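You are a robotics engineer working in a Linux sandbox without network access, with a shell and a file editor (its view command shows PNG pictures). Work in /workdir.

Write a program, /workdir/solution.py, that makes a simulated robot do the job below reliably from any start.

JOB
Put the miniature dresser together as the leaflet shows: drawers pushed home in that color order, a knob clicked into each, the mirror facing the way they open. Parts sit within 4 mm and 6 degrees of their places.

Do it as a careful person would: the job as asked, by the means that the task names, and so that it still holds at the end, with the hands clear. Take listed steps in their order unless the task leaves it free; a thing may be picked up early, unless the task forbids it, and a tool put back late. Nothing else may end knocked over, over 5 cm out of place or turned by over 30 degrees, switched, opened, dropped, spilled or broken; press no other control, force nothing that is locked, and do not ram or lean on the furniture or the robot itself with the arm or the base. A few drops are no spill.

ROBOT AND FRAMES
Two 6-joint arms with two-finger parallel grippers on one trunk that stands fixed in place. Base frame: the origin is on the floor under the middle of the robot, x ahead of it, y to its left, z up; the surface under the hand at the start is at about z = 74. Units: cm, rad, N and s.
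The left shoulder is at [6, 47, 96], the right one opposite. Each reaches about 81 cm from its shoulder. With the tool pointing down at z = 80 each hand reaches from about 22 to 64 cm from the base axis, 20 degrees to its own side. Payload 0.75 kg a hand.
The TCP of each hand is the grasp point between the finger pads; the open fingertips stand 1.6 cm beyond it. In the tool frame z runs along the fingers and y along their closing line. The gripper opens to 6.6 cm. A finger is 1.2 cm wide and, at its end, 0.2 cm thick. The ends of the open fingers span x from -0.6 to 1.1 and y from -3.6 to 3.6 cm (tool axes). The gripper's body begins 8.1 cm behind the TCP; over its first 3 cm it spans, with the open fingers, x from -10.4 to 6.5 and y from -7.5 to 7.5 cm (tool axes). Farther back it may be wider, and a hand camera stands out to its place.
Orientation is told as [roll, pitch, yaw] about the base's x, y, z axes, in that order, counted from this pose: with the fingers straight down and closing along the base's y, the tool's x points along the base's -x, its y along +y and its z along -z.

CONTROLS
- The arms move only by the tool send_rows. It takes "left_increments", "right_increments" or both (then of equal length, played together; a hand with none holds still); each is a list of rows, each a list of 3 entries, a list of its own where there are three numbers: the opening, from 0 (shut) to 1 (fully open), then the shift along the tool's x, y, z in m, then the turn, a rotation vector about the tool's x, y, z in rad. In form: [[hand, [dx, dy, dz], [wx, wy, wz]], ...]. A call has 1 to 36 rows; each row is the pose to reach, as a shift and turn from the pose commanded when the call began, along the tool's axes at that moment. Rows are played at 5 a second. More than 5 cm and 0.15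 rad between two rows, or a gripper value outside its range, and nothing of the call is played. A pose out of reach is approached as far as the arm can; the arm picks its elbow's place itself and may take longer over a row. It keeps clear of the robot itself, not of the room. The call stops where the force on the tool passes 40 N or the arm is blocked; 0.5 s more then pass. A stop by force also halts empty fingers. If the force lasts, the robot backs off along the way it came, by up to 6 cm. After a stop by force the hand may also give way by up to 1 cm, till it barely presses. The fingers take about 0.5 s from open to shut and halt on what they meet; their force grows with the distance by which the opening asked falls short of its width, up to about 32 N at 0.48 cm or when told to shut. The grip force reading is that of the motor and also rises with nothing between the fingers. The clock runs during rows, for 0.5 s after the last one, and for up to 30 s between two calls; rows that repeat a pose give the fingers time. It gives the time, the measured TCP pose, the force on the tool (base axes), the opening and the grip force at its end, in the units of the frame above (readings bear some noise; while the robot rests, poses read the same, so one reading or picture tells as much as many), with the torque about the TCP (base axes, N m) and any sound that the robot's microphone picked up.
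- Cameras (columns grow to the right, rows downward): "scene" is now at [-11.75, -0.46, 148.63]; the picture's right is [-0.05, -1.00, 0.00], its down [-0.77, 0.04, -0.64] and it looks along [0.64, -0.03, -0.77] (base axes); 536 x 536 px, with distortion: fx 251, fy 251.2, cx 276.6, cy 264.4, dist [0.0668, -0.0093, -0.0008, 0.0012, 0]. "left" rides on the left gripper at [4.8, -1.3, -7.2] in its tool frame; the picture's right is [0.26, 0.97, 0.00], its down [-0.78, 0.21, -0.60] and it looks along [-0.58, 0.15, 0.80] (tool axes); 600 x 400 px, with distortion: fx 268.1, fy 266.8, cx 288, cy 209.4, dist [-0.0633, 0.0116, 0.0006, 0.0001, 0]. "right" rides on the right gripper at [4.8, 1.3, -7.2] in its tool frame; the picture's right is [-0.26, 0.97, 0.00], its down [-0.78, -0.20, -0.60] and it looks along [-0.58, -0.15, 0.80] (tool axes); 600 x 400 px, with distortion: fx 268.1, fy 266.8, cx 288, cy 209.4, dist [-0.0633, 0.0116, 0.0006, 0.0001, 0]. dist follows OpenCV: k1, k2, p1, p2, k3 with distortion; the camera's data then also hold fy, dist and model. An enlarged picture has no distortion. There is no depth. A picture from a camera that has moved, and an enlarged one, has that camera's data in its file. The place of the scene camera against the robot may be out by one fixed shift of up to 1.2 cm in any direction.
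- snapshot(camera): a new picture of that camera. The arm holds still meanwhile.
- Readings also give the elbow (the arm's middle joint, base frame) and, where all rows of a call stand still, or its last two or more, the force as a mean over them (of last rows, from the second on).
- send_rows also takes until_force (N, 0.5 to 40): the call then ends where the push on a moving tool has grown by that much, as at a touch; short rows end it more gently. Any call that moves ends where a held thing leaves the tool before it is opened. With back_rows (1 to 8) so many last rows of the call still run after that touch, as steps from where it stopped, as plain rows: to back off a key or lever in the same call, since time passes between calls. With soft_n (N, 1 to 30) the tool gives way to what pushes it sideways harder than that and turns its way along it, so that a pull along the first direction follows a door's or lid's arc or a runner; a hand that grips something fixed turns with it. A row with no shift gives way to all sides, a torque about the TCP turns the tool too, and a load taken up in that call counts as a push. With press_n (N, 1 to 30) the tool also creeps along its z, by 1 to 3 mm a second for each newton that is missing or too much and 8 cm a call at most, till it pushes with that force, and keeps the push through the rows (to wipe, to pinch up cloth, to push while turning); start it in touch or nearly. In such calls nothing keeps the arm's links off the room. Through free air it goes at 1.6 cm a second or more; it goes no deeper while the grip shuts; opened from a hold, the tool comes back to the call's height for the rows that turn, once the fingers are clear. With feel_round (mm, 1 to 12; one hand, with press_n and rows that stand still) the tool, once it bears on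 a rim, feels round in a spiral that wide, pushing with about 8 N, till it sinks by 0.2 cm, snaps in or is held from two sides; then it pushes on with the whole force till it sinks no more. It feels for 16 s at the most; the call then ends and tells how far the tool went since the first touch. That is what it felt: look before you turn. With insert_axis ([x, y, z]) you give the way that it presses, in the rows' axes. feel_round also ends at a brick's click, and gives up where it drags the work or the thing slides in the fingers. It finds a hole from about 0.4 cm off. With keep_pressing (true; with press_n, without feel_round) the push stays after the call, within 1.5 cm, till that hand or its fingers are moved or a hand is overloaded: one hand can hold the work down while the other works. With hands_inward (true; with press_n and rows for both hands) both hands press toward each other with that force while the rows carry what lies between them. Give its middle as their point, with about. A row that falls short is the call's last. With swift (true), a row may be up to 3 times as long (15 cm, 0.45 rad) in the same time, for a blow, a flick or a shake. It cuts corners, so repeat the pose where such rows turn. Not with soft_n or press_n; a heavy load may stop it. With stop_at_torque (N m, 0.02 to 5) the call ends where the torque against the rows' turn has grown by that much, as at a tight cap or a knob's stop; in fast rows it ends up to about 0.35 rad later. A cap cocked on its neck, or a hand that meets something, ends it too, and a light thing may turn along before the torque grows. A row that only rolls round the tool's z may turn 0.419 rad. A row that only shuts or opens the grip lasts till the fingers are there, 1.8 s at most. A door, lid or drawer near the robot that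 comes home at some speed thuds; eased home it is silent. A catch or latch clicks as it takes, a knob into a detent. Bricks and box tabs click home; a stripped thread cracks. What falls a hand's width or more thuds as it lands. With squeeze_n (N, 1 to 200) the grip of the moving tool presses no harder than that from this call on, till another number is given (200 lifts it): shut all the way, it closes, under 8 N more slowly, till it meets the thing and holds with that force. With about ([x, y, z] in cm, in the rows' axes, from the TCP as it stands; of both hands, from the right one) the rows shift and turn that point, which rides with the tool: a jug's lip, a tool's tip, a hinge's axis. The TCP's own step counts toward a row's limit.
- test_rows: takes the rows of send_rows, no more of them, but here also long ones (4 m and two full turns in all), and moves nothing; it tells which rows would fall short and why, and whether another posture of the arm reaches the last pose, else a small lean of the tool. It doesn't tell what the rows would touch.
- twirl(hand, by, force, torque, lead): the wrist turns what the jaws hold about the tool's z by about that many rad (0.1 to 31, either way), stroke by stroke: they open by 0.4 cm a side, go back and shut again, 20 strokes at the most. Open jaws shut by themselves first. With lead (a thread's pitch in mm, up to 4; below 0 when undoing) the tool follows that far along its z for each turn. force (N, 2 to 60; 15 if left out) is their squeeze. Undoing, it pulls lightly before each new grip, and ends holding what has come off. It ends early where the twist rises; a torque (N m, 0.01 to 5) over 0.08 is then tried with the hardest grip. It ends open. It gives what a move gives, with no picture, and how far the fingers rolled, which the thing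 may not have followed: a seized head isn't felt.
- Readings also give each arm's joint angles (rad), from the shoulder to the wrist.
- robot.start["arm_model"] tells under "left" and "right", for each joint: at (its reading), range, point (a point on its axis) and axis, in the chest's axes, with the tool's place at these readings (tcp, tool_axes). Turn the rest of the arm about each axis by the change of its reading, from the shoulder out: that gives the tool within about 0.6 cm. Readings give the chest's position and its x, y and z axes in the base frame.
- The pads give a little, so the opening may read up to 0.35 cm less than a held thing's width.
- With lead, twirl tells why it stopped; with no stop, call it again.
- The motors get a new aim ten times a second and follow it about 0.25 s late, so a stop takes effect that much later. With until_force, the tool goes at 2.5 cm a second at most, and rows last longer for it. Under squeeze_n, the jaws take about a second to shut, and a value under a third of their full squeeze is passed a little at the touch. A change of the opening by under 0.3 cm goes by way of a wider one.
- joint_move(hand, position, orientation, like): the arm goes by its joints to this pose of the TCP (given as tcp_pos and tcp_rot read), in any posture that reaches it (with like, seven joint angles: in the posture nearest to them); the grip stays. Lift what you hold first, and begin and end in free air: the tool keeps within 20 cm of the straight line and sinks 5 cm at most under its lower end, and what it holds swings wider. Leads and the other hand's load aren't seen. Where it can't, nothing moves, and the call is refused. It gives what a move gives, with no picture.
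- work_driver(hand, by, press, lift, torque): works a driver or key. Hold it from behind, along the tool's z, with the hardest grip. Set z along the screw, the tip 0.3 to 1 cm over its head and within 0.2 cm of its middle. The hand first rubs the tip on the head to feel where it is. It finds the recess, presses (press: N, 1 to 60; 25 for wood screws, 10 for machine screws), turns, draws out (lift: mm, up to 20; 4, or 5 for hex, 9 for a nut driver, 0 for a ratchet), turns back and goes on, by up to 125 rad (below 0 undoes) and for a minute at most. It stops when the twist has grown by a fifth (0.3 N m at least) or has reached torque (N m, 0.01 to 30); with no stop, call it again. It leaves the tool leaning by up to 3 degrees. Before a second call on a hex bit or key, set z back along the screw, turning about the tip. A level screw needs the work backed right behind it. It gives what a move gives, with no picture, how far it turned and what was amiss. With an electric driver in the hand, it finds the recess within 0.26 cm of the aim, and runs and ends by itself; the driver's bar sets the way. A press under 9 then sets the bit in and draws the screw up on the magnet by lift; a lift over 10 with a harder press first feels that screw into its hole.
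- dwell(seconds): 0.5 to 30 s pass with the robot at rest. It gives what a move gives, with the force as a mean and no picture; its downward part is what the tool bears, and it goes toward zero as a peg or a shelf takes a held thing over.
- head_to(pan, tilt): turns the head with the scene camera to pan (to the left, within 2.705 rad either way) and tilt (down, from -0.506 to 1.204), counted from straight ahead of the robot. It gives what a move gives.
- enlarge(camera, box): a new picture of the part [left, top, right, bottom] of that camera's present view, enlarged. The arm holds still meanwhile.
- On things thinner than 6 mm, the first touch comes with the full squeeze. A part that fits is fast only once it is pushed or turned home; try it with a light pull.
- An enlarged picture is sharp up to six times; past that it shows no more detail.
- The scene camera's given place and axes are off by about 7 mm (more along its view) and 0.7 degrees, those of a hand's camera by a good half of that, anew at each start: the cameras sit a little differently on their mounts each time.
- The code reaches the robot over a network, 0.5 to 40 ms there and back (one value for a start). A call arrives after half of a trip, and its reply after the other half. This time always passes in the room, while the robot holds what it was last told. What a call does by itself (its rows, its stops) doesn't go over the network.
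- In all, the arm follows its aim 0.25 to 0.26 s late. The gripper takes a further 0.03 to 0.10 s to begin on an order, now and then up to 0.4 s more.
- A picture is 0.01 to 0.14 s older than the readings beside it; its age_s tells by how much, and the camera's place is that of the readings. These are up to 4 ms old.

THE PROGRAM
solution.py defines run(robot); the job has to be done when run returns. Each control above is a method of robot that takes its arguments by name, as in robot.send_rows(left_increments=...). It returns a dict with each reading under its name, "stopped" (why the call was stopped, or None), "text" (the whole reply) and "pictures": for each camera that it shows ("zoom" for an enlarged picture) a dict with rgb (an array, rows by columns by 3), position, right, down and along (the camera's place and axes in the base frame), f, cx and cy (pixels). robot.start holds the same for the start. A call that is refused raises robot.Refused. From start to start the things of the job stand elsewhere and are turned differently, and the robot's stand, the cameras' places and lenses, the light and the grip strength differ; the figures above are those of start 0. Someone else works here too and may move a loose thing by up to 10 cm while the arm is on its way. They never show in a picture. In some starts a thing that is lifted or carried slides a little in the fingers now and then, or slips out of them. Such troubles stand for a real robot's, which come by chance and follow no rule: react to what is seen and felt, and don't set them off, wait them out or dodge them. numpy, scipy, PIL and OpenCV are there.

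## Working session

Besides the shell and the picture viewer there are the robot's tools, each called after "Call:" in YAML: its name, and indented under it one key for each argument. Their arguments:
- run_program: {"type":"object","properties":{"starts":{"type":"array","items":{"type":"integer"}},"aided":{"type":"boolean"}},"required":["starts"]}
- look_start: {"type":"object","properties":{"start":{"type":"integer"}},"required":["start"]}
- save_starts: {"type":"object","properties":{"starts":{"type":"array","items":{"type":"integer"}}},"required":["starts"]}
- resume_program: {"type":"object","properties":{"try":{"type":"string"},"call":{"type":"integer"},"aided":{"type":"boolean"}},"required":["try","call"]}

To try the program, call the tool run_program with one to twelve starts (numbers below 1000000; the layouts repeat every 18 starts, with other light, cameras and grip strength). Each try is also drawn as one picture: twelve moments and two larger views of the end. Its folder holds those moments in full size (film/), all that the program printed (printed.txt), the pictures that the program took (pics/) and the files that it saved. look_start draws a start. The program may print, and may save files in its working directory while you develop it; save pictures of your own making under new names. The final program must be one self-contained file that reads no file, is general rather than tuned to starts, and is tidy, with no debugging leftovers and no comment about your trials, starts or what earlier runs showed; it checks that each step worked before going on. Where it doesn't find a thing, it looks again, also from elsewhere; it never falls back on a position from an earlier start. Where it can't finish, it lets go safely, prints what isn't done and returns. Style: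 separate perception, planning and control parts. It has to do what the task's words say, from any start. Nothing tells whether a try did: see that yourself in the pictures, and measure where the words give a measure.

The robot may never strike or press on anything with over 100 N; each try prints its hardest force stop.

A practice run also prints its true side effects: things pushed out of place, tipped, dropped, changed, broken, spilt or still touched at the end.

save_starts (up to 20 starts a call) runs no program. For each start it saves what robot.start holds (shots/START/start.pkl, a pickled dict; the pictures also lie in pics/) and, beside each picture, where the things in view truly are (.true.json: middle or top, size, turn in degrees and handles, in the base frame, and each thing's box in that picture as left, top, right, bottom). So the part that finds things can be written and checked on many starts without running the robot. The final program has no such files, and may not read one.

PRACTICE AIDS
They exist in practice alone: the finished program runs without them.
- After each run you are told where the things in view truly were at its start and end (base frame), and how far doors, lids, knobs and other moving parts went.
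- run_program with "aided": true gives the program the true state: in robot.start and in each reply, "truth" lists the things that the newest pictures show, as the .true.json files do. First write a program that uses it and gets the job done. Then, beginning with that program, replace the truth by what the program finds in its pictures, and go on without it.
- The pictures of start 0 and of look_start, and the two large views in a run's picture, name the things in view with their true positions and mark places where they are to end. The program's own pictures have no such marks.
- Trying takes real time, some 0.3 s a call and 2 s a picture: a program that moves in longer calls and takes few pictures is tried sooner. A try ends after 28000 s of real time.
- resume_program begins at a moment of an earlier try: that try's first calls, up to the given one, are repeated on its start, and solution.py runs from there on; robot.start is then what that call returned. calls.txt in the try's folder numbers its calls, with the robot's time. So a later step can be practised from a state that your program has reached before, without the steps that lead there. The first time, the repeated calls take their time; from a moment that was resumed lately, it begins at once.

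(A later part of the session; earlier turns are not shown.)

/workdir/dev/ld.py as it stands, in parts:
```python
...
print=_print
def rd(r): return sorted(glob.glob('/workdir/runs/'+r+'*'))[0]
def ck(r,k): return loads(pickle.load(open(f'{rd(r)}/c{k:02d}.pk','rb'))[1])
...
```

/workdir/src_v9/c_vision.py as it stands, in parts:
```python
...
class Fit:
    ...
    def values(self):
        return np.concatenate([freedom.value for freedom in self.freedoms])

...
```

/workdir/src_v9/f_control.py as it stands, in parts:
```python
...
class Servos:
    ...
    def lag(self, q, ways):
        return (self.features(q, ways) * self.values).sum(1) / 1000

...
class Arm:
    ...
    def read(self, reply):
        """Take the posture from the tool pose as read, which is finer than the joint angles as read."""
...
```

```bash
cd /workdir && cat dev/tail.py dev/ld.py dev/off.py dev/dry.py dev/fuzz.py dev/build.py dev/ed.py dev/sh.py
```

```text
# ================= DEV TAIL =================
import pickle, io, time, base64, traceback, zlib
np.set_printoptions(precision=2, suppress=True, linewidth=170)
_G = globals()
_print = print
def print(*a, **k):
    with open('trace.txt', 'a') as f: _print(*a, file=f)
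    if not str(a[0]).startswith('  ') and not (str(a[0]).startswith('== ') and DEV.get('quiet') and not str(a[0]).startswith('== end')): _print(*a)
def _ids():
    d = {}
    for k, v in _G.items():
        if isinstance(v, Shape) or (isinstance(v, type) and v.__module__ == Shape.__module__): d[id(v)] = k
    for i, v in enumerate(DRAWERS): d[id(v)] = 'DRAWERS[%d]' % i
    for i, v in FINGERS.items(): d[id(v)] = 'FINGERS[%d]' % i
    return d
def dumps(obj, pictures=False):
    ids = _ids()
    class P(pickle.Pickler):
        def persistent_id(self, o):
            if isinstance(o, Proxy): return '_ROBOT'
            if not pictures and isinstance(o, np.ndarray) and o.ndim == 3 and o.dtype == np.uint8 and o.shape[0] > 100: return 'np.zeros(%s,np.uint8)' % (o.shape,)
            return ids.get(id(o))
    f = io.BytesIO(); P(f).dump(obj); return zlib.compress(f.getvalue(), 1)
def loads(b):
    class U(pickle.Unpickler):
        def persistent_load(self, k): return eval(k, _G)
    return U(io.BytesIO(zlib.decompress(b))).load()
_ROBOT = None

class Proxy:
    def __init__(s, robot, n=0):
        s.robot, s.n, s.start, s.Refused, s.t, s.truth, s.pics, s.log = robot, n, robot.start, robot.Refused, 0, None, 0, []
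    def __getattr__(s, name):
        def call(**k):
            r = getattr(s.robot, name)(**k); s.n += 1; s.t = r.get('t', s.t); s.last = r
            if r.get('truth'): s.truth = r['truth']
            s.log.append((s.n, name, k, {a: b for a, b in r.items() if a not in ('pictures', 'arm_model')}))
            if any('out of reach' in a for a in r): print('   #%d REACH' % s.n, [b for a, b in r.items() if 'out of reach' in a])
            if r.get('stopped'): print('   #%d STOP %s' % (s.n, r['stopped']))
            for l in r.get('text', '').split('\n'):
                if l and name not in ('enlarge', 'snapshot') and not l.startswith(('t:', 'left', 'right', 'chest', 'head', 'stopped', 'truth', 'stops so far')): print('   #%d TEXT' % s.n, l[:200])
            return r
        return call
def draw(view, bodies, scenery, sc=1, gain=1.3):
    im = cv2.resize(np.clip(view.image[..., ::-1] * gain, 0, 255).astype(np.uint8), None, fx=sc, fy=sc, interpolation=cv2.INTER_CUBIC)
    for b in bodies:
        o = Outline(view, b, scenery)
        if not len(o.edge): continue
        o.measure(4); q = (np.minimum(o.strength / .5, 1) * np.exp(-.5 * (o.found / 1.2) ** 2)).max(1)
        for p, n, l, g in zip(o.pixels, o.across, o.length, q):
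            t = n[::-1] * (1, -1) * l * .3; f = lambda v: tuple(int(x) for x in ((v + .5) * sc - .5) * 16)
            cv2.line(im, f(p - t), f(p + t), (0, 255, 0) if g > .45 else (255, 0, 255), 1, cv2.LINE_AA, 4)
    return im
def where(b):
    w = b.world
    return '%s %s z%s x%s' % (b.name, b.middle.round(1), w[:3, 2].round(2), w[:3, 0].round(2))
def wrap_method(cls, name, before=None, after=None):
    f = getattr(cls, name)
    def g(self, *a, **k):
        c = before(self, *a, **k) if before else None
        r = f(self, *a, **k)
        if after: after(self, r, c, *a, **k)
        return r
    setattr(cls, name, g)
_RAW = []
def _view_after(self, r, c, picture, *a, **k): _RAW.append(picture)
wrap_method(View, '__init__', None, _view_after)
def _look_before(self, arm, freedoms=(), *a, **k):
    _RAW.clear(); return dumps((_JOB, arm, freedoms, a, k)), arm.tool.copy(), time.time(), [f.node.world for f in freedoms]
def _look_after(self, fit, c, arm, freedoms=(), *a, **k):
    n = _ROBOT.n; d = difference(arm.tool, c[1])
    s = '   #%d look %s %s hand %.2f %.1f' % (n, arm.side[0], 'FAIL' if fit is None else ' '.join('%.2f/%d' % fit.match(view=v) for v in fit.views), norm(d[:3]), np.degrees(norm(d[3:])))
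    for f, w in zip(freedoms, c[3]):
        g = gap(f.node.local, f.prior); s += ' | %s q%.2f %.2f %.1f' % (f.node.name, (quality(fit, *self.scene.family(f.node)) or -1) if fit and f.node.shape else 0, g[0], np.degrees(g[1]))
    print(s, ' %.1fs' % (time.time() - c[2]), 'WIDE' * bool(fit and freedoms and fit.freedoms[1].root[0, 0] > 1.1 * freedoms[0].root[0, 0]))
    raw = list(_RAW)
    open('l%04d.pk' % n, 'wb').write(pickle.dumps((c[0], [dict(p, rgb=cv2.imencode('.jpg', np.asarray(p['rgb']), [1, 97])[1]) for p in raw], _ROBOT.truth)))
    views = fit.views if fit else [View(p, cam) for p, cam in zip(raw, (arm.camera, self.camera))]
    ims = [draw(v, self.scene.anchors(), self.scenery()) for v in views]
    cv2.imwrite('l%04d.jpg' % n, np.hstack([cv2.resize(i, (i.shape[1] * 400 // i.shape[0], 400), interpolation=cv2.INTER_AREA) for i in ims]))
wrap_method(Eyes, 'look', _look_before, _look_after)
_PANO = []
wrap_method(Eyes, 'panorama', None, lambda self, r, c: _PANO.append(r))
def _survey_before(self): _RAW.clear(); return dumps(_JOB), {b: b.world for b in self.scene.known}, time.time()
def _survey_after(self, r, c):
    n, S = _ROBOT.n, self.scene; v = _PANO.pop()
    open('s%04d.pk' % n, 'wb').write(pickle.dumps((c[0], [dict(p, rgb=cv2.imencode('.jpg', np.asarray(p['rgb']), [1, 97])[1]) for p in _RAW], _ROBOT.truth)))
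    cv2.imwrite('s%04d.jpg' % n, draw(v, S.anchors(), self.scenery()))
    print('   #%d survey missing %s moved %s %.1fs' % (n, [p.name for p in S.parts if p not in S.known],
          [(p.name, round(norm(p.world[:3, 3] - c[1][p][:3, 3]), 1)) for p in S.loose() if p in c[1] and norm(p.world[:3, 3] - c[1][p][:3, 3]) > .4], time.time() - c[2]))
wrap_method(Eyes, 'survey', _survey_before, _survey_after)
def _plan_after(self, m, c, part, *a, **k):
    t = m.start @ m.grip.tool; e = m.end @ m.grip.tool
    print('   plan %s %s last=%s from %s along %s to %s along %s cam %s %.1fs' % (part.name, m.arm.side, m.last, t[:3, 3].round(0), t[:3, 2], e[:3, 3].round(0), e[:3, 2], e[:3, 0], time.time() - c))
wrap_method(Worker, 'plan', lambda *a, **k: time.time(), _plan_after)
wrap_method(Arm, 'set_fingers', None, lambda self, r, c, *a, **k: print('   #%d fingers %s -> %.2f' % (_ROBOT.n, a, self.width)))
def _off(seat, part): return seat.offset(part) * [1, 1, 1, 57, 57, 57]
def _true(name): return [(t['centre'], t['yaw'], t['tilt']) for t in _ROBOT.truth or () if name in t['name']]
wrap_method(Worker, 'sight_seat', None, lambda self, r, c, arm, seat, *a, **k: print('        seen', _off(seat, arm.held)))
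for _m in ('guide',):
    wrap_method(Worker, _m, None, lambda self, r, c, arm, seat, *a, _m=_m, **k: print('   #%d %s' % (_ROBOT.n, _m), _off(seat, arm.held), arm.reply[arm.side + '_ft_force'], 'w%.2f' % arm.width))
_SERVO = []
wrap_method(Arm, 'play', lambda self, aims, **k: (self.q.copy(), self.aim.copy()), lambda self, r, c, aims, **k: _SERVO.append((_ROBOT.n, self.side, c[0], c[1], np.array(aims), self.q.copy(), self.servos.load, r, self.reply[self.side + '_ft_force'])))
_FAILS = []
def checkpoint(job, index):
    open('c%02d.pk' % index, 'wb').write(pickle.dumps((_ROBOT.n, dumps(job))))
    pickle.dump((_SERVO, _ROBOT.log), open('log.pkl', 'wb'))
def run(robot):
    global _ROBOT, _JOB
    if DEV.get('state'):
        n, blob = pickle.loads(base64.b64decode(DEV['state'])); _ROBOT = Proxy(robot, n); _JOB = loads(blob)
    else:
        _ROBOT = Proxy(robot); _JOB = Job(_ROBOT)
    t0 = time.time()
    try:
        if 'experiment' in _G: return experiment(_JOB)
        attempt = Job.attempt
        def logged(job, name, step):
            i = [n for n, _, _ in job.steps()].index(name)
            if i >= DEV.get('stop', 99) or time.time() - t0 > DEV.get('limit', 4200): raise KeyboardInterrupt
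            if not job.worker.setbacks: checkpoint(job, i)
            else: checkpoint(job, 50 + len(_FAILS)); _FAILS.append(i)
            print('== %d %s  #%d t=%.0f real=%.0f%s' % (i, name, _ROBOT.n, _ROBOT.t, time.time() - t0, ' c%d' % (49 + len(_FAILS)) if job.worker.setbacks else ''))
            attempt(job, name, step)
        Job.attempt = logged
        _JOB.run()
    except KeyboardInterrupt:
        pass
    except Exception:
        print(traceback.format_exc(limit=-4)[-900:])
    finally:
        checkpoint(_JOB, 99); print('== end #%d t=%.0f real=%.0f' % (_ROBOT.n, _ROBOT.t, time.time() - t0))
# offline: loads all of src + tail; helpers to load logged looks/surveys/checkpoints
import glob,sys,json,os
for _f in sorted(glob.glob('/workdir/src/*.py'))+['/workdir/dev/tail.py']:
    _s=open(_f).read()
    if _f.endswith('tail.py'): _s=_s[:_s.index('def wrap_method')]
    exec(compile(_s,_f,'exec'))
print=_print
def rd(r): return sorted(glob.glob('/workdir/runs/'+r+'*'))[0]
def ck(r,k): return loads(pickle.load(open(f'{rd(r)}/c{k:02d}.pk','rb'))[1])
class Replay:
    def __init__(s,pics): s.pics=[dict(p,rgb=cv2.imdecode(p['rgb'],1)) for p in pics]
    def snapshot(s,camera): return {'pictures':{camera:s.pics.pop(0)}}
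    def enlarge(s,camera,box): return {'pictures':{'zoom':s.pics.pop(0)}}
def lk(r,n):
    "-> job, arm, freedoms, args, kwargs, truth; job.worker.eyes.look(arm,freedoms,*args,**kwargs) replays it"
    global _ROBOT
    b,pics,truth=pickle.load(open(f'{rd(r)}/l{n:04d}.pk','rb')); _ROBOT=Replay(pics); return (*loads(b),truth)
def sv(r,n):
    "-> job, view, truth"
    b,pics,truth=pickle.load(open(f'{rd(r)}/s{n:04d}.pk','rb')); job=loads(b); E=job.worker.eyes
    return job,View(Replay(pics).pics[0],E.camera,E.palette),truth
def sheet(ims,cols,out='/workdir/v/a.png',sc=1):
    H=max(i.shape[0] for i in ims); W=max(i.shape[1] for i in ims)
    ims=[cv2.copyMakeBorder(i,0,H-i.shape[0],0,W-i.shape[1],0) for i in ims]
    while len(ims)%cols: ims.append(np.zeros((H,W,3),np.uint8))
    im=np.vstack([np.hstack(ims[i:i+cols]) for i in range(0,len(ims),cols)])
    cv2.imwrite(out,cv2.resize(im,None,fx=sc,fy=sc,interpolation=cv2.INTER_AREA))
TOPPED=CARCASS
Scene.cluttered=np.zeros(Scene.CELLS.shape[:2],bool); Scene.clutter=[]
# offline planning on true layouts
exec(open('/workdir/dev/ld.py').read())
import copy
def truth_of(s):
    L=[t for f in sorted(glob.glob(f'/workdir/shots/{s}/pics/*.true.json')) for t in json.load(open(f))['things']]
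    p=f'/workdir/runs/006_start{s}/survey.pkl'; out=[]
    if os.path.exists(p):
        t=pickle.load(open(p,'rb'))['truth']; L+=t if isinstance(t,list) else t['things']
    for t in L:
        if not any(u['name']==t['name'] and np.linalg.norm(np.array(u['centre'])-t['centre'])<1 for u in out): out.append(t)
    return out
class Fake:
    def __init__(s,n): s.start=pickle.load(open(f'/workdir/shots/{n}/start.pkl','rb'))
def park(W):
    for a in W.arms:
        a.q=a.motors.solve(pose(TOOL_DOWN,np.multiply(W.PARK,(1,-a.motors.sign,1))))[0]; a.aim=a.q.copy(); a.place_frames()
def make(n):
    job=Job(Fake(n)); S=job.scene; park(job.worker); knobs=iter(S.knobs)
    for t in truth_of(n):
        nm=t['name']; c=np.array(t['centre']); R=turn(Z*np.radians(t.get('yaw',0)))
        b=None
        if 'miniature' in nm:
            b=S.carcass
            if t['tilt']>45: R=R@turn(-X*np.radians(t['tilt']))
        elif 'dresser top' in nm: b=S.top
        elif 'drawer' in nm: b=[d for d in S.drawers if d.name in nm][0]; R=R@turn(-X*np.pi/2)
        elif 'copper knob' in nm:
            b=next(knobs)
            if t['tilt']>170: R=R@turn(X*np.pi)
            elif t['tilt']>20: R=resting(KNOB,KNOB.stances[2][0],np.radians(t['yaw']),c)[:3,:3]
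        elif 'mirror' in nm:
            b=S.mirror; S.rack.put(shift(c[0]+8.88,c[1],74)); S.holder.put(shift(c[0]+1.03,c[1]-14.5,74)); S.sill.put(shift(c[0]+8.88+14.6,c[1],74)); S.bench.put(shift(c[0]+8.88-20.5,0,74))
            for s,x in zip(S.shelves,RACK_SLOTS[1:]): s.put(S.rack.world@shift(x,0,.2+DEPTH/2)@spin(Z,-np.pi/2)@spin(X,-np.pi/2))
            S.known+=[S.rack,S.holder,S.sill,*S.shelves]
        if b: b.put(pose(R,c-R@b.shape.centre)); S.known.append(b)
    r=S.rack.world[:3,3]; C=S.CELLS
    S.bare=(C[...,0]>r[0]-19.8)&(C[...,0]<r[0]+15)&(C[...,1]>r[1]-25)&(Obstacles([S.rack,S.holder]).distance(np.insert(C,2,74.5,-1))>.8)
    S.clutter=[Frame(shift(r[0]+x,r[1]+y,74),None,Shape('clutter',[block((0,a),(0,b),(0,7.5),UNKNOWN)])) for x,y,a,b in ((-10,53,8,25),(1,57,11,22))]
    return job
# dry run of the real Job on true layouts with a perfect robot and no cameras
exec(open('/workdir/dev/off.py').read())
LOG=[]
def play(self,aims,**k):
    rows,aims=self.rows(aims); self.q=aims[-1].copy(); self.aim=self.q.copy(); Arm.nrows+=len(rows)
    bad=~np.isfinite(strain(self.model,np.array(aims)))
    if bad.any(): LOG.append('!strain(%s)'%sys._getframe(3).f_code.co_name)
    if self.opening>0 or self.grip is None: self.width=self.opening
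    if self.held is not None and self.held.shape is KNOB and self.held.world[2,3]>79 and sys._getframe(4).f_code.co_name=='click_in': self.snaps+=1
    self.place_frames()
Arm.nrows=0; Arm.play=play; Servos.lag=lambda s,q,w:np.zeros(6); Servos.learn=lambda *a:None; Arm.synchronise=lambda s:None
def fingers(self,o,squeeze=200):
    self.opening=o; self.width=sys._getframe(1).f_locals['grip'].width if o==0 else o; self.place_frames()
Arm.set_fingers=fingers
Eyes.look=lambda *a,**k:True; Eyes.survey=lambda s:None; Eyes.search_by_hand=lambda *a:None
Worker.get_ready=lambda s:None; Worker.calibrate=lambda s,a:None
sd=Worker.sight_drawer
def sight_drawer(s,arm,d,seat,spread):
    if spread==.4: d.local=seat.frame.local
    return seat.offset(d)[2]
Worker.sight_drawer=sight_drawer
pl=Worker.plan
def plan(s,part,*a,**k):
    t=time.time(); m=pl(s,part,*a,**k); dt=time.time()-t
    LOG.append(part.name[:2]+m.arm.side[0].upper()+('' if m.last else '*')+('(%.0fs)'%dt if dt>8 else '')); return m
Worker.plan=plan
def dry(n,prep=None):
    job=make(n); job.robot.Refused=KeyError; S=job.scene; LOG.clear(); t=time.time(); Arm.nrows=0
    for k in S.knobs:
        if k not in S.known: k.put(holder_places(S.holder)[S.knobs.index(k)]); S.known.append(k)
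    if prep: prep(job)
    job.MOST_SETBACKS=1; job.run()
    print(n,'site',job.site.x,job.site.y,' '.join(LOG),'rows',Arm.nrows,'%.0fs'%(time.time()-t),flush=True)
    return job
if __name__=='__main__':
    for n in map(int,sys.argv[1:]): dry(n)
# dry runs on random layouts, with one "someone moves a thing" event
exec(open('/workdir/dev/dry.py').read().split("if __name__")[0])
def fits(S,b,gap=0.7):
    o=[x for x in S.known+S.clutter if not x.under(b) and x is not S.bench]; p=skin([b],1.0); r=S.rack.world[:3,3]
    return Obstacles(o).distance(p).min()>gap and p[:,0].min()>r[0]-19.5 and p[:,1].min()>r[1]-25 and p[:,0].max()<r[0]+15 and Obstacles([b]).distance(skin([x for x in o if x is not S.sill],1.5)).min()>gap
def scatter(job,rnd):
    S=job.scene; r=S.rack.world[:3,3]
    for b in S.drawers+S.knobs+[S.carcass,S.top]: S.known.remove(b)
    def drop(b,xs,ys,up,gap=0.7):
        for _ in range(3000):
            b.put(resting(b.shape,up,rnd.uniform(-np.pi,np.pi),r[:2]+(rnd.uniform(*xs),rnd.uniform(*ys))))
            if fits(S,b,gap): S.known.append(b); return
        raise KeyError
    drop(S.carcass,(-8,8),(14,22),Z); drop(S.top,(2,8),(-20,-14),Z,0.3)
    for d in S.drawers: drop(d,(-15,11),(14,53),d.shape.stances[0][0],1.2)
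    for k in S.knobs: drop(k,(-17,13),(-22,24),KNOB.stances[rnd.choice([0]*12+[1,2])][0],1.2)
pinch0=Worker.pinch; EV={}
def pinch(s,arm,part,grip,base):
    EV['n']-=1
    if EV['n']==0 and part is base and part not in s.scene.shelves+[s.scene.mirror]:
        S=s.scene; w=part.world; rnd=EV['rnd']
        for _ in range(200):
            a=rnd.uniform(0,6.3); part.put(shift(*(rnd.uniform(4,10)*np.array([np.cos(a),np.sin(a)])))@w)
            if fits(S,part) and w[2,3]<74+part.shape.radius+4: LOG.append('<moved>'); raise Setback('moved')
        part.put(w)
    return pinch0(s,arm,part,grip,base)
Worker.pinch=pinch
def fuzz(seed):
    rnd=np.random.default_rng(seed); EV.update(n=rnd.integers(1,20),rnd=rnd)
    job=make(int(rnd.integers(18))); job.robot.Refused=KeyError; S=job.scene; LOG.clear(); t=time.time()
    S.known+=[k for k in S.knobs if k not in S.known]
    try: scatter(job,rnd)
    except KeyError: return
    out=[]; globals()['print']=lambda *a,**k:out.append(str(a[0])[:70])
    job.MOST_SETBACKS=3
    try: job.run()
    except Exception: out.append(traceback.format_exc()[-600:])
    globals()['print']=_print
    print(seed,'OK ' if 'together' in out[-1] else 'BAD','site',job.site and (float(job.site.x),float(job.site.y)),' '.join(LOG),'%.0fs'%(time.time()-t),[o for o in dict.fromkeys(out[:-1]) if 'moved' not in o] or '',out[-1] if 'Error' in out[-1] else '',flush=True)
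    return job
if __name__=='__main__':
    for n in range(int(sys.argv[1]),int(sys.argv[2])): fuzz(n)
# usage: build.py final | build.py [stop=N] [from=RUN:STEP] [exp=file]
import sys,glob,base64,pickle
src=''.join(open(f).read() for f in sorted(glob.glob('/workdir/src/*.py')))
if sys.argv[1:]!=['final']:
    o=dict(a.split('=') for a in sys.argv[1:]); DEV={'quiet':1}
    if 'stop' in o: DEV['stop']=int(o['stop'])
    if 'from' in o:
        r,k=o['from'].split(':'); d=glob.glob('/workdir/runs/'+r+'*')[0]; b=open(f'{d}/c{int(k):02d}.pk','rb').read()
        DEV.update(state=base64.b64encode(b).decode(),first=int(o.get('first',k))); print('resume',d.split('/')[-1],'call',pickle.loads(b)[0])
    src+=open('/workdir/dev/tail.py').read()+'DEV = %r\n'%DEV
    if 'exp' in o: src+=open(o['exp']).read()
compile(src,'solution.py','exec'); open('/workdir/solution.py','w').write(src)
def sub(f,a,b,c=1):
    f='/workdir/'+(f if '/' in f else {'a':'src/a_geometry.py','b':'src/b_shapes.py','c':'src/c_vision.py','d':'src/d_finding.py','e':'src/e_planning.py','f':'src/f_control.py','g':'src/g_skills.py','h':'src/h_job.py','t':'dev/tail.py'}[f])
    s=open(f).read(); assert s.count(a)>=1,('NOT FOUND',f,a); assert c==0 or s.count(a)==1,('MANY',f,a); open(f,'w').write(s.replace(a,b))
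def cut(f,a,b,new):
    "replace from the start of a up to (not including) b"
    f='/workdir/'+(f if '/' in f else {'a':'src/a_geometry.py','b':'src/b_shapes.py','c':'src/c_vision.py','d':'src/d_finding.py','e':'src/e_planning.py','f':'src/f_control.py','g':'src/g_skills.py','h':'src/h_job.py','t':'dev/tail.py'}[f])
    s=open(f).read(); assert s.count(a)==1,('A',s.count(a),a); i=s.index(a); j=s.index(b,i+1) if b else len(s); open(f,'w').write(s[:i]+new+s[j:])
# usage: sh.py RUN cols scale n1 n2 ...  -> v/a.png of logged overlays
import sys,glob,cv2,numpy as np
d=sorted(glob.glob('/workdir/runs/'+sys.argv[1]+'*'))[0]; cols=int(sys.argv[2]); sc=float(sys.argv[3]); ims=[]
for n in sys.argv[4:]:
    i=cv2.imread(glob.glob(f'{d}/?{int(n):04d}.jpg')[0]); cv2.putText(i,n,(5,22),0,.8,(0,255,255),2); ims.append(i)
H=max(i.shape[0] for i in ims); W=max(i.shape[1] for i in ims)
ims=[cv2.copyMakeBorder(i,0,H-i.shape[0],0,W-i.shape[1],0) for i in ims]
while len(ims)%cols: ims.append(np.zeros((H,W,3),np.uint8))
cv2.imwrite('/workdir/v/a.png',cv2.resize(np.vstack([np.hstack(ims[i:i+cols]) for i in range(0,len(ims),cols)]),None,fx=sc,fy=sc,interpolation=cv2.INTER_AREA))
```

```bash
cd /workdir && for s in 24 23 31; do echo "#### $s"; grep -E '^==|^fit|^lay|^stand|^get|FAIL|WIDE|STOP|plan|REACH' runs/026_start$s/trace.txt | cut -c1-200; done
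```

```text
#### 24
== 0 get ready  #0 t=0 real=0
== 1 lay the carcass down  #31 t=60 real=104
   plan cream right last=True from [50. -3. 84.] along [-0.06  0.34 -0.94] to [ 26. -28.  84.] along [ 0.    0.34 -0.94] cam [0.   0.94 0.34] 1.1s
   plan carcass left last=True from [39.  9. 90.] along [ 0.39 -0.89 -0.26] to [40.  5. 83.] along [-0.28 -0.   -0.96] cam [-0.96 -0.    0.28] 0.3s
lay the carcass down: the left arm cannot reach a pose
== 1 lay the carcass down  #58 t=103 real=169 c50
lay the carcass down: the left arm cannot reach a pose
== 2 fit shelf 1  #60 t=106 real=173 c51
fit shelf 1: the left arm cannot reach a pose
== 2 fit shelf 1  #60 t=106 real=173 c52
fit shelf 1: the left arm cannot reach a pose
== 2 fit shelf 1  #60 t=106 real=173 c53
fit shelf 1: the left arm cannot reach a pose
== 2 fit shelf 1  #60 t=106 real=173 c54
fit shelf 1: the left arm cannot reach a pose
== 2 fit shelf 1  #60 t=106 real=173 c55
fit shelf 1: the left arm cannot reach a pose
== end #60 t=106 real=176
#### 23
== 0 get ready  #0 t=0 real=0
== 1 lay the carcass down  #31 t=68 real=120
   plan cream left last=True from [47. 13. 83.] along [ 0.69 -0.14 -0.71] to [26. 44. 83.] along [-0.   -0.71 -0.71] cam [ 0.    0.71 -0.71] 1.0s
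   plan green left last=True from [33. 19. 84.] along [-0.    0.17 -0.98] to [31. 22. 84.] along [-0.17  0.   -0.98] cam [-0.98  0.    0.17] 0.5s
   plan blue left last=True from [39.  3. 84.] along [ 0.17 -0.47 -0.87] to [26. -8. 84.] along [-0.   -0.5  -0.87] cam [-0.   -0.87  0.5 ] 0.4s
   plan knob right last=True from [27.  6. 77.] along [ 0.12  0.12 -0.98] to [ 37. -27.  78.] along [-0.16  0.07 -0.98] cam [ 0.91 -0.38 -0.17] 4.1s
   plan carcass left last=True from [46.  6. 86.] along [ 0.97  0.03 -0.26] to [34. 13. 83.] along [-0.28 -0.   -0.96] cam [-0.96 -0.    0.28] 0.2s
== 2 fit shelf 1  #124 t=212 real=361
   plan shelf right last=True from [ 40. -15.  83.] along [-0.    0.34 -0.94] to [31.  6. 83.] along [-0.01  0.34 -0.94] cam [0.01 0.94 0.34] 0.1s
== 3 fit shelf 2  #155 t=257 real=442
   plan shelf right last=True from [ 46. -16.  82.] along [-0.    0.5  -0.87] to [36.  6. 83.] along [-0.01  0.5  -0.87] cam [0.02 0.87 0.5 ] 0.1s
== 4 fit shelf 3  #184 t=300 real=517
   plan shelf right last=True from [ 52. -16.  82.] along [-0.    0.5  -0.87] to [40.  6. 83.] along [-0.01  0.5  -0.87] cam [0.02 0.87 0.5 ] 0.1s
   #214 look r 0.81/323 0.86/632 hand 0.06 0.1 | shelf q0.92 0.30 5.6 | carcass q0.79 0.40 2.5  3.8s WIDE
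fit shelf 3: the right arm cannot reach a pose
== 4 fit shelf 3  #214 t=344 real=587 c50
fit shelf 3: no way to move the shelf
== 4 fit shelf 3  #221 t=352 real=605 c51
fit shelf 3: no way to move the shelf
== 4 fit shelf 3  #226 t=357 real=615 c52
fit shelf 3: no way to move the shelf
== 4 fit shelf 3  #231 t=360 real=626 c53
fit shelf 3: no way to move the shelf
== 4 fit shelf 3  #236 t=364 real=637 c54
fit shelf 3: no way to move the shelf
== 4 fit shelf 3  #241 t=367 real=647 c55
fit shelf 3: no way to move the shelf
   plan shelf right last=True from [ 26. -42. 110.] along [-0.01  0.03 -1.  ] to [ 52. -15.  83.] along [ 0.01  0.37 -0.93] cam [0.   0.93 0.37] 0.0s
== end #259 t=392 real=695
#### 31
== 0 get ready  #0 t=0 real=0
== 1 lay the carcass down  #33 t=67 real=115
   plan green left last=True from [34. 12. 84.] along [ 0.04  0.17 -0.98] to [35. 45. 84.] along [-0.09 -0.15 -0.98] cam [-0.49 -0.85  0.17] 1.7s
   plan knob right last=True from [45.  5. 77.] along [ 0.35  0.35 -0.87] to [ 43. -26.  78.] along [ 0.19 -0.46 -0.87] cam [-0.32  0.8  -0.5 ] 6.4s
   plan carcass left last=True from [51. 12. 86.] along [ 0.96  0.04 -0.26] to [40. 13. 83.] along [-0.28 -0.   -0.96] cam [-0.96 -0.    0.28] 0.2s
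== 2 fit shelf 1  #102 t=170 real=286
   plan shelf right last=True from [ 46. -10.  82.] along [ 0.01  0.5  -0.87] to [37.  6. 83.] along [-0.02  0.5  -0.87] cam [0.01 0.87 0.5 ] 0.1s
== 3 fit shelf 2  #129 t=208 real=353
   plan shelf right last=True from [ 52. -10.  82.] along [ 0.01  0.5  -0.87] to [41.  6. 83.] along [-0.02  0.5  -0.87] cam [0.01 0.87 0.5 ] 0.1s
   #152 look r 0.84/250 0.86/593 hand 0.05 0.2 | shelf q0.90 0.36 7.6 | carcass q0.80 0.41 2.5  4.2s WIDE
fit shelf 2: the right arm cannot reach a pose
== 3 fit shelf 2  #152 t=241 real=407 c50
fit shelf 2: no way to move the shelf
== 3 fit shelf 2  #159 t=250 real=425 c51
fit shelf 2: no way to move the shelf
== 3 fit shelf 2  #164 t=254 real=439 c52
fit shelf 2: no way to move the shelf
== 3 fit shelf 2  #169 t=257 real=450 c53
   plan shelf right last=True from [ 27. -42. 110.] along [-0.   -0.05 -1.  ] to [41.  6. 83.] along [ 0.01  0.36 -0.93] cam [0.02 0.93 0.36] 0.0s
fit shelf 2: the right arm cannot reach a pose
== 3 fit shelf 2  #178 t=269 real=475 c54
fit shelf 2: the right arm cannot reach a pose
== 3 fit shelf 2  #179 t=271 real=477 c55
fit shelf 2: the right arm cannot reach a pose
   plan shelf right last=True from [41.  7. 94.] along [ 0.02  0.37 -0.93] to [ 52. -10.  82.] along [ 0.    0.38 -0.93] cam [0.02 0.93 0.38] 0.3s
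== end #181 t=272 real=479
```

```bash
cd /workdir && sed -n '/== 4 fit shelf 3  #184/,/c50/p' runs/026_start23/trace.txt | cut -c1-170; echo; sed -n '/== 3 fit shelf 2  #129/,/c50/p' runs/026_start31/trace.txt | cut -c1-170; echo; sed -n '/plan carcass/,/c51/p' runs/026_start24/trace.txt | cut -c1-170
```

```text
== 4 fit shelf 3  #184 t=300 real=517
   plan shelf right last=True from [ 52. -16.  82.] along [-0.    0.5  -0.87] to [40.  6. 83.] along [-0.01  0.5  -0.87] cam [0.02 0.87 0.5 ] 0.1s
   #186 look r 0.76/231 hand 0.21 0.2 | shelf q0.83 0.14 0.0  2.0s 
   #189 fingers (0,) -> 0.36
   #193 look r 0.85/312 0.87/626 hand 0.05 0.2 | shelf q0.90 0.11 0.3 | carcass q0.81 0.05 0.1  3.8s 
        seen [ 0.06  0.03 10.73 -0.01  0.07  0.15]
   #194 guide [-0.38 -0.24 10.02  0.35  2.69 -0.32] [-12.1, -17.4, -3.5] w0.36
   #196 look r 0.85/312 0.85/627 hand 0.03 0.1 | shelf q0.90 0.01 0.2 | carcass q0.80 0.01 0.0  2.5s 
        seen [-0.38 -0.25 10.05  0.29  2.77 -0.31]
   #197 guide [-0.06 -0.24 10.01 -0.03  2.14  0.14] [13.0, 15.1, 0.6] w0.36
   #198 guide [-0.38  0.07  9.67  0.29  3.06  0.06] [-4.1, -7.2, -0.7] w0.36
   #199 guide [-0.17  0.03  9.64 -0.16  2.55 -0.09] [14.3, 17.6, -0.7] w0.36
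   #201 guide [ 0.56  0.03  8.64  0.07 -1.44 -0.19] [5.4, 6.1, 8.5] w0.40
   #203 look r 0.83/327 0.84/631 hand 0.09 0.2 | shelf q0.92 0.13 2.7 | carcass q0.77 0.18 0.7  3.6s 
        seen [ 0.6   0.19  8.56  1.3  -4.39  0.78]
   #204 guide [-0.04 -0.07 10.77  0.08  0.18 -0.22] [-12.6, -18.8, -3.0] w0.36
   #206 look r 0.85/323 0.86/623 hand 0.12 0.1 | shelf q0.91 0.07 1.4 | carcass q0.80 0.17 0.5  2.8s 
        seen [ 0.32 -0.15 10.88 -0.84 -0.15 -0.93]
   #207 guide [-0.25 -0.18 10.17 -0.1   2.41 -0.32] [-11.3, -16.7, -3.1] w0.36
   #209 look r 0.84/313 0.87/630 hand 0.03 0.0 | shelf q0.90 0.03 0.3 | carcass q0.80 0.02 0.1  3.0s 
        seen [-0.27 -0.17 10.19 -0.24  2.74 -0.42]
   #210 guide [-0.12 -0.    9.64 -0.04  2.4   0.13] [15.8, 21.0, -0.5] w0.36
   #212 guide [ 0.48 -0.16  8.3  -0.26 -1.27  0.12] [6.0, 7.7, 8.0] w0.40
   #214 look r 0.81/323 0.86/632 hand 0.06 0.1 | shelf q0.92 0.30 5.6 | carcass q0.79 0.40 2.5  3.8s WIDE
        seen [ 0.77 -0.1   8.14  0.19 -9.29  0.73]
fit shelf 3: the right arm cannot reach a pose
== 4 fit shelf 3  #214 t=344 real=587 c50

== 3 fit shelf 2  #129 t=208 real=353
   plan shelf right last=True from [ 52. -10.  82.] along [ 0.01  0.5  -0.87] to [41.  6. 83.] along [-0.02  0.5  -0.87] cam [0.01 0.87 0.5 ] 0.1s
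   #131 look r 0.87/328 hand 0.07 0.3 | shelf q0.88 0.04 0.2  1.7s 
   #134 fingers (0,) -> 0.39
   #138 look r 0.84/263 0.86/643 hand 0.15 0.1 | shelf q0.90 0.06 0.2 | carcass q0.81 0.03 0.1  2.7s 
        seen [ 0.54  0.07 10.99 -0.11 -0.12  0.52]
   #139 guide [ 0.04 -0.32 10.21  0.05  2.36 -0.18] [-13.0, -16.5, -2.1] w0.39
   #141 look r 0.85/235 0.85/621 hand 0.04 0.1 | shelf q0.87 0.01 0.2 | carcass q0.80 0.01 0.1  2.4s 
        seen [ 0.06 -0.3  10.2   0.04  2.15 -0.23]
   #142 guide [-0.14 -0.18  9.7  -0.1   2.42 -0.2 ] [17.3, 19.0, 1.9] w0.39
   #143 guide [-0.1   0.02 10.55 -0.11  2.25 -0.13] [-0.3, 0.0, -6.5] w0.39
   #144 guide [-0.22  0.25  9.16  0.26  2.52  0.06] [4.3, 4.9, 4.4] w0.39
   #145 guide [-0.12 -0.13 10.18  0.17  2.42  0.11] [-15.1, -18.1, -3.9] w0.39
   #146 guide [-0.32 -0.22  9.53 -0.27  2.52  0.06] [15.8, 20.6, 1.5] w0.39
   #147 guide [ 0.04  0.04 10.29 -0.13  2.4   0.07] [-14.5, -17.6, -3.1] w0.39
   #148 guide [ 0.01 -0.    9.79 -0.13  2.62  0.03] [16.8, 21.4, 1.2] w0.39
   #150 guide [ 0.54 -0.09  8.31  0.04 -1.03 -0.14] [4.5, 6.1, 9.5] w0.39
   #152 look r 0.84/250 0.86/593 hand 0.05 0.2 | shelf q0.90 0.36 7.6 | carcass q0.80 0.41 2.5  4.2s WIDE
        seen [  1.04   0.13   8.19   1.23 -10.88   0.95]
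fit shelf 2: the right arm cannot reach a pose
== 3 fit shelf 2  #152 t=241 real=407 c50

   plan carcass left last=True from [39.  9. 90.] along [ 0.39 -0.89 -0.26] to [40.  5. 83.] along [-0.28 -0.   -0.96] cam [-0.96 -0.    0.28] 0.3s
   #49 look l 0.88/83 hand 0.08 0.5 | carcass q0.81 0.04 0.0  1.8s 
   #52 fingers (0,) -> 0.86
   #55 look l 0.86/231 0.88/616 hand 0.10 0.2 | carcass q0.83 1.40 4.9  3.6s 
   #58 look l 0.85/217 0.87/615 hand 0.04 0.1 | carcass q0.82 0.92 3.3  2.4s 
lay the carcass down: the left arm cannot reach a pose
== 1 lay the carcass down  #58 t=103 real=169 c50
   #60 fingers (3.0,) -> 2.97
lay the carcass down: the left arm cannot reach a pose
== 2 fit shelf 1  #60 t=106 real=173 c51
```

```bash
cd /workdir && python dev/sh.py 026_start23 1 1.2 203 214 && cp v/a.png v/b.png && python dev/sh.py 026_start31 1 1.2 152 && for d in runs/02[456]_start*; do echo -n "$d: "; awk '/^== [0-9]+ /{if(n)printf "%s:%d/%d ",s,l,g; s=$2; l=0; g=0; n=1} /look/{l++} /guide/{g++} END{print ""}' $d/trace.txt; done
```

```text
runs/024_start1: 0:8/0 1:8/2 2:5/4 3:5/4 4:5/4 5:4/0 6:8/4 7:7/3 8:7/3 9:10/3 10:9/3 10:3/0 11:5/5 12:5/4 13:15/15 13:10/12 14:7/7 
runs/024_start2: 0:8/0 1:10/0 2:5/4 3:5/4 4:5/4 5:4/0 6:8/4 7:7/3 8:7/3 9:5/0 9:7/4 10:12/3 11:13/15 12:5/5 13:1/0 13:9/11 14:15/17 14:10/4 
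runs/024_start3: 0:8/0 0:8/0 0:8/0 0:8/0 0:8/0 0:8/0 
runs/024_start8: 0:8/0 1:10/0 2:12/13 3:5/4 4:3/1 4:2/1 4:1/0 4:1/0 4:1/0 4:1/0 
runs/025_start21: 0:8/0 1:12/9 2:5/5 3:5/7 4:5/7 5:4/0 6:5/5 7:7/10 8:7/10 9:1/0 9:0/0 9:0/0 9:0/0 9:0/0 9:0/0 
runs/025_start25: 0:8/0 1:11/0 2:4/8 3:5/11 4:5/11 5:4/0 6:8/9 7:7/6 8:10/6 9:10/10 10:5/10 10:10/6 11:6/9 12:6/10 13:9/12 14:0/0 14:0/0 14:0/0 14:0/0 14:0/0 14:0/0 
runs/025_start26: 0:8/0 1:16/11 2:5/5 3:5/5 4:5/7 5:4/0 6:8/5 7:7/4 8:7/6 9:9/6 10:11/4 11:1/0 11:6/5 12:6/6 13:6/5 14:0/0 14:0/0 14:0/0 14:0/0 14:0/0 14:0/0 
runs/025_start30: 0:8/0 1:15/3 2:5/11 3:5/5 4:8/11 5:4/0 6:8/5 7:8/7 8:8/4 9:8/8 10:8/4 11:9/8 12:6/8 13:6/9 14:9/6 
runs/026_start22: 0:8/0 1:21/10 2:5/5 3:5/11 4:5/7 5:4/0 6:8/5 7:7/6 8:7/8 9:8/4 10:7/6 11:9/8 12:6/4 13:6/6 14:6/5 
runs/026_start23: 0:8/0 1:18/3 2:5/9 3:5/7 4:7/9 4:0/0 4:0/0 4:0/0 4:0/0 4:0/0 
runs/026_start24: 0:8/0 1:6/0 1:0/0 2:0/0 2:0/0 2:0/0 2:0/0 
runs/026_start29: 0:8/0 1:8/0 2:5/7 3:5/9 4:8/13 5:8/5 6:4/0 6:5/5 7:2/0 7:9/10 8:1/0 8:7/6 9:11/4 10:1/0 10:11/6 11:6/9 12:6/5 13:6/5 14:6/5 
runs/026_start31: 0:8/0 1:13/9 2:5/5 3:4/9 3:0/0 3:0/0 3:0/0 3:1/0 3:0/0 
runs/026_start33: 0:8/0 1:11/0 2:0/0 1:12/0 1:12/0 1:7/0 1:12/0 1:12/0 
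runs/026_start39: 0:8/0 1:1/0 1:11/5 2:5/5 3:5/7 4:8/15 5:4/0 6:5/7 7:12/0 7:12/0 7:12/0 7:12/0 7:12/0 7:12/0 
runs/026_start44: 0:8/0 1:17/19 2:5/11 2:7/19 2:4/11 3:5/9 4:5/9 5:4/0 6:4/0 6:5/5 7:7/8 8:7/10 9:11/6 10:1/0 10:10/10 11:4/1 11:5/6 12:9/12 13:6/9 14:6/5 
```

View /workdir/v/b.png

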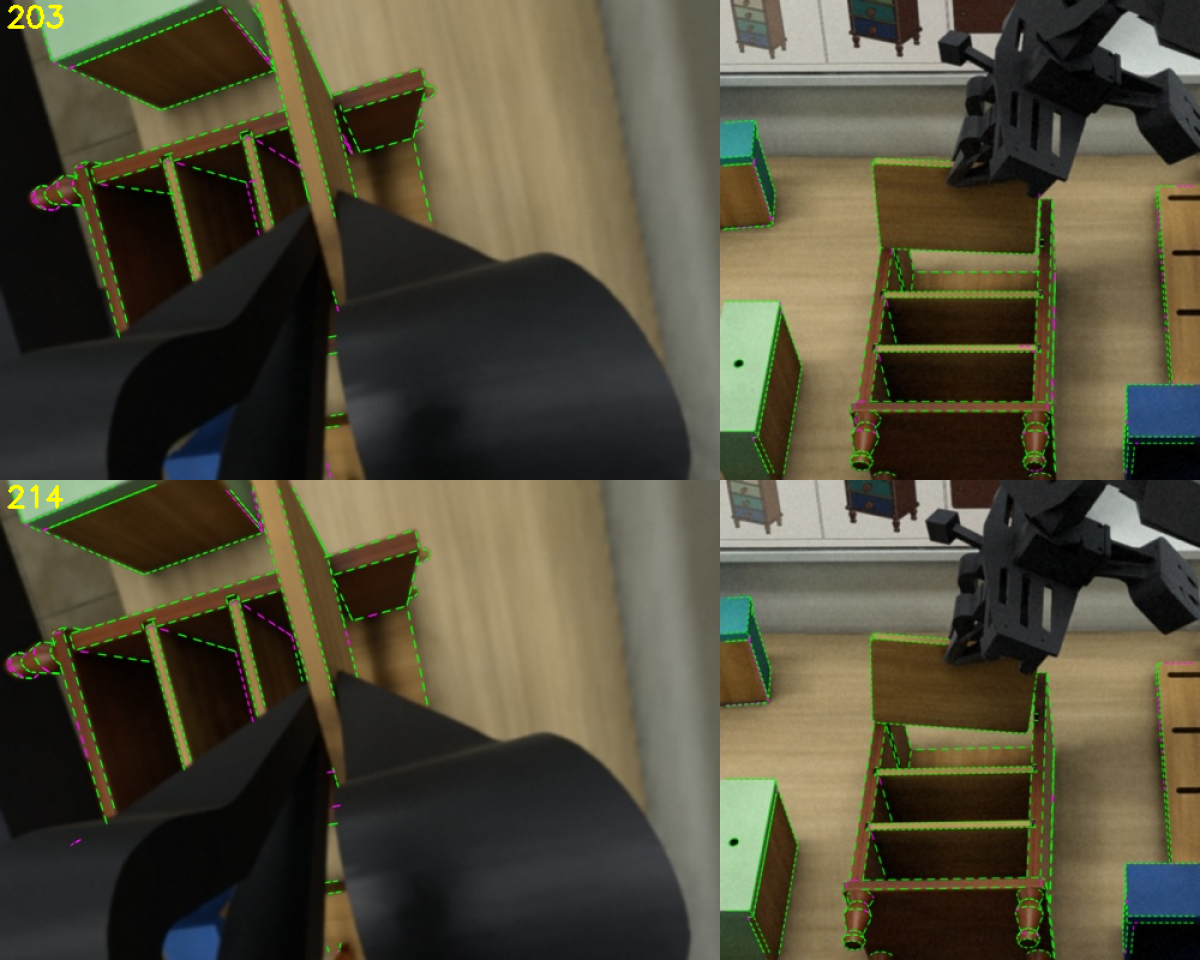

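```bash
cd /workdir && cat > dev/t60.py <<'E'
exec(open('/workdir/dev/ld.py').read())
np.set_printoptions(precision=1,suppress=True,linewidth=200)
for r,a,b in (('026_start23',191,212),('026_start31',136,150)):
    S,L=pickle.load(open(rd(r)+'/log.pkl','rb')); job=ck(r,99); arm=job.worker.arms[1]
    print(r,'values',arm.servos.values.tolist().__repr__()[:0]); print(arm.servos.values)
    for n,side,q0,aim0,aims,q,load,res,F in S:
        if a<=n<=b:
            print(n,len(aims),'dq',(q-q0)*1e3,'last daim',(aims[-1]-aims[-3])*1e3 if len(aims)>2 else '','aim-q',(aims[-1]-q)*1e3)
    print('q',q,'lag+',arm.servos.lag(q0,np.ones(6))*1e3)
    q=[s[5] for s in S if s[0]==b][0]; print(q*10,'lag+',arm.servos.lag(q,np.ones(6))*1e3,'lag-',arm.servos.lag(q,-np.ones(6))*1e3)
E
python dev/t60.py
```

```text
026_start23 values 
[[  4.7   0.    0.   -0.7]
 [  5.1   1.1  -2.7  -1.2]
 [  5.9  -0.   -2.1  -0.1]
 [  3.1   1.9 -12.4   0.9]
 [  2.8  -0.2  -9.1  -0.9]
 [  6.1   0.    0.   -0.5]]
191 16 dq [ 443.   150.3 -571.1 -217.4  185.1  682.3] last daim [ 46.8  28.4 -25.9 -13.8 -22.1  46.7] aim-q [  5.6 -16.2  -9.7  -3.7 -10.3   9.5]
194 3 dq [   3.5   60.3 -106.9  -37.9   78.5   41.1] last daim [  4.6  27.3 -50.1 -19.2  36.   18.6] aim-q [  9.6 -20.6  -2.1  -1.4 -10.    2.7]
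197 4 dq [  1.5  -2.6   9.8   6.6 -16.5 -12.6] last daim [  1.9  -3.9  13.3   1.  -11.1  -3.9] aim-q [  8.1 -54.6  28.4   3.7 -22.7  -6.2]
198 3 dq [ 3.7 -2.8 11.3 -7.8  5.8  7.1] last daim [ -0.1  33.3 -26.4  -1.6  18.4   4.7] aim-q [  6.  -31.    4.8   1.6 -12.1   5.8]
199 2 dq [  2.5 -10.7  24.1  -0.2 -25.6  -3.2] last daim  aim-q [  3.7 -54.3  18.3  12.3 -14.9 -12.4]
201 38 dq [ -11.7  -52.3  156.9   73.4 -145.3  -70.6] last daim [  0.1   2.1   9.4   2.2 -10.8  -4.7] aim-q [ -3.8 -12.3  22.6  -6.8 -10.3  -9.8]
204 6 dq [  21.3   63.2 -223.1 -110.1  186.5  112.6] last daim [  4.4  17.2 -53.8 -19.9  42.5  20.2] aim-q [  4.5 -17.8  -6.3   1.9  -4.3   2. ]
207 3 dq [   0.2   81.6 -148.9  -19.5  110.3   17.9] last daim [  1.   50.1 -93.1  -8.6  65.9   9.7] aim-q [  5.8  -5.2 -28.7   1.2   9.9   5.3]
210 4 dq [ -0.1 -11.4  42.4  11.5 -30.5 -17.8] last daim [ -0.1  -4.   15.1   3.6 -10.5  -5.4] aim-q [  3.9 -47.6   3.6   6.   -8.1  -5.6]
212 38 dq [ -11.   -83.8  227.    57.4 -186.   -70. ] last daim [  0.1  32.9  12.1   1.6 -12.1  -4.2] aim-q [-4.3 -8.3  4.7 -4.6  2.4 -0.3]
q [ 0.3 -0.5  1.9 -0.   1.7  0.3] lag+ [  3.9 -10.6  -1.8   7.4   1.1   5.6]
[ 9.2  9.1  6.9  3.  11.6 24.2] lag+ [  3.9 -12.6  -2.6   7.1  -0.6   5.6] lag- [ -5.4 -44.4 -14.3   0.1  -6.2  -6.6]
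026_start31 values 
[[  4.5   0.    0.   -1. ]
 [  5.4   1.1  -2.6  -3.1]
 [  3.9   1.5  -1.5  -3.1]
 [  3.1  -3.1 -10.1  -0. ]
 [  0.9   0.2 -10.6  -0.3]
 [  6.2   0.    0.   -0.4]]
136 12 dq [ 351.3   82.  -438.5 -176.3  188.3  512.7] last daim [ 48.   22.3 -33.2 -15.2  -7.6  50. ] aim-q [  1.9 -29.6  16.6  -0.3 -19.8   3. ]
139 3 dq [  2.6  44.3 -72.3 -40.1  54.5  38.4] last daim [  2.5  12.1 -16.9 -19.5  19.6  15.3] aim-q [  6.2 -29.5  17.8   2.  -18.2  -1.6]
142 4 dq [  1.8 -11.5  36.8  -2.6 -22.1  -6.8] last daim [ 1.  -4.8 15.5 -0.  -8.6 -3.7] aim-q [  5.2 -48.4  11.1   3.6  -9.1 -11. ]
143 3 dq [ 2.  -9.9 -8.6 -0.6 15.   6.5] last daim [ -0.1  -0.2 -34.1  -6.   14.9  16.7] aim-q [  4.9 -45.8 -10.8   1.2  -6.3   2.5]
144 5 dq [  1.1  -0.   44.9   7.6 -34.4 -15.4] last daim [-0.1  1.7  4.7  0.7 -4.7 -2.6] aim-q [  4.   -9.7 -12.3   0.7   4.   -2. ]
145 3 dq [ -4.3  16.1 -63.7  -4.4  44.5  10.9] last daim [ -0.1   0.  -13.4  -1.6  12.6   4.6] aim-q [ -3.4 -16.3 -10.9  -2.7  -7.3   8.2]
146 4 dq [  0.2 -12.2  44.1  -3.1 -33.7 -11.3] last daim [ 1.  -3.2 12.7 -0.4 -9.8 -1.7] aim-q [  6.3 -39.6 -10.9   2.9   2.   -0.2]
147 3 dq [  6.1   6.6 -37.4  -3.   27.   16.9] last daim [ -0.1  -0.  -13.3  -1.6  12.6   4.5] aim-q [  3.7 -12.  -15.5   1.7  -2.7   6.5]
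148 4 dq [ 0.4  5.5  5.  -1.9 -7.3 -1.4] last daim [-1.  -1.4 10.5  1.5 -7.5 -3.5] aim-q [ -5.9 -52.9  23.6  10.6 -19.7 -12. ]
150 38 dq [ -13.2  -39.2  145.8   72.5 -140.1  -72.7] last daim [  0.1   2.5   8.7   2.3 -10.4  -4.8] aim-q [ -2.6 -10.2  19.   -5.7  -9.2  -6.9]
q [0.9 1.  0.4 0.3 1.4 2.5] lag+ [ 3.5 -0.3  0.8  3.1  0.7  5.9]
[ 8.8  8.3  8.6  4.5 10.5 23.2] lag+ [  3.5 -11.6   0.8   5.1  -2.2   5.9] lag- [ -5.5 -44.6 -19.1   0.8  -4.2  -6.6]
```

```bash
cd /workdir && for s in 44 29 39; do echo "#### $s"; grep -B4 -A3 -E 'STOP' runs/026_start$s/trace.txt | grep -v '^ *seen' | cut -c1-190; done; grep -l 'left the tool' runs/*/trace.txt
```

```text
#### 44
   #336 survey missing [] moved [] 4.0s
   plan top right last=True from [ 47. -35.  77.] along [ 0.   -0.5  -0.87] to [47. -5. 99.] along [-0.    0.5  -0.87] cam [-0.01  0.87  0.5 ] 1.0s
   #338 look r 0.78/321 hand 0.15 0.2 | top q0.86 0.16 0.1  2.4s 
   #341 fingers (0,) -> 2.32
   #343 STOP stopped in row 7 (right hand): the held thing left the tool; the commanded pose is now the measured one
fit the top: the right arm stopped: stopped in row 7 (right hand): the held thing left the tool; the commanded pose is now the measured one
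== 6 fit the top  #343 t=518 real=875 c52
   #345 fingers (4.2,) -> 4.18
--
== 10 fit the blue drawer  #510 t=765 real=1292
   plan blue left last=False from [40. 11. 84.] along [-0.14 -0.1  -0.98] to [39. 18. 84.] along [-0.09  0.15 -0.98] cam [-0.49  0.85  0.17] 0.6s
   #512 look l 0.92/120 hand 0.08 0.1 | blue q0.96 0.07 0.1  1.2s 
   #515 fingers (0,) -> 3.98
   #517 STOP stopped in row 14 (left hand): the held thing left the tool; the commanded pose is now the measured one
fit the blue drawer: the left arm stopped: stopped in row 14 (left hand): the held thing left the tool; the commanded pose is now the measured one
== 10 fit the blue drawer  #517 t=778 real=1308 c53
   #518 fingers (5.8,) -> 5.80
#### 29
   #236 survey missing [] moved [] 5.5s
   plan top right last=True from [ 49. -16.  78.] along [-0.    0.64 -0.77] to [47. -0. 99.] along [-0.    0.64 -0.77] cam [-0.01  0.77  0.64] 0.2s
   #238 look r 0.82/313 hand 0.19 0.4 | top q0.87 0.03 0.1  1.8s 
   #241 fingers (0,) -> 2.31
   #242 STOP stopped in row 4 (right hand): the held thing left the tool; the commanded pose is now the measured one
fit the top: the right arm stopped: stopped in row 4 (right hand): the held thing left the tool; the commanded pose is now the measured one
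== 6 fit the top  #242 t=364 real=635 c50
   #244 fingers (4.2,) -> 4.22
--
== 10 fit the blue drawer  #452 t=715 real=1235
   plan blue left last=False from [41. 16. 84.] along [-0.04 -0.17 -0.98] to [37. 28. 84.] along [-0.15  0.09 -0.98] cam [-0.85  0.49  0.17] 0.5s
   #454 look l 0.98/72 hand 0.02 0.1 | blue q0.95 0.01 0.2  1.8s 
   #457 fingers (0,) -> 3.99
   #459 STOP stopped in row 9 (left hand): the held thing left the tool; the commanded pose is now the measured one
fit the blue drawer: the left arm stopped: stopped in row 9 (left hand): the held thing left the tool; the commanded pose is now the measured one
== 10 fit the blue drawer  #459 t=726 real=1250 c53
   #460 fingers (5.8,) -> 5.76
#### 39
== 1 lay the carcass down  #31 t=63 real=104
   plan cream right last=True from [47. -7. 84.] along [-0.    0.17 -0.98] to [ 32. -25.  84.] along [-0.   -0.17 -0.98] cam [-0.   -0.98  0.17] 1.0s
   #33 look r 0.89/381 hand 0.22 0.2 | cream q0.97 0.08 0.2  2.0s 
   #36 fingers (0,) -> 3.98
   #38 STOP stopped in row 26 (right hand): the held thing left the tool; the commanded pose is now the measured one
   #38 TEXT heard: thud, thud
lay the carcass down: the right arm stopped: stopped in row 26 (right hand): the held thing left the tool; the commanded pose is now the measured one
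== 1 lay the carcass down  #38 t=82 real=131 c50
runs/025_start21/trace.txt
runs/026_start29/trace.txt
runs/026_start39/trace.txt
runs/026_start44/trace.txt
```

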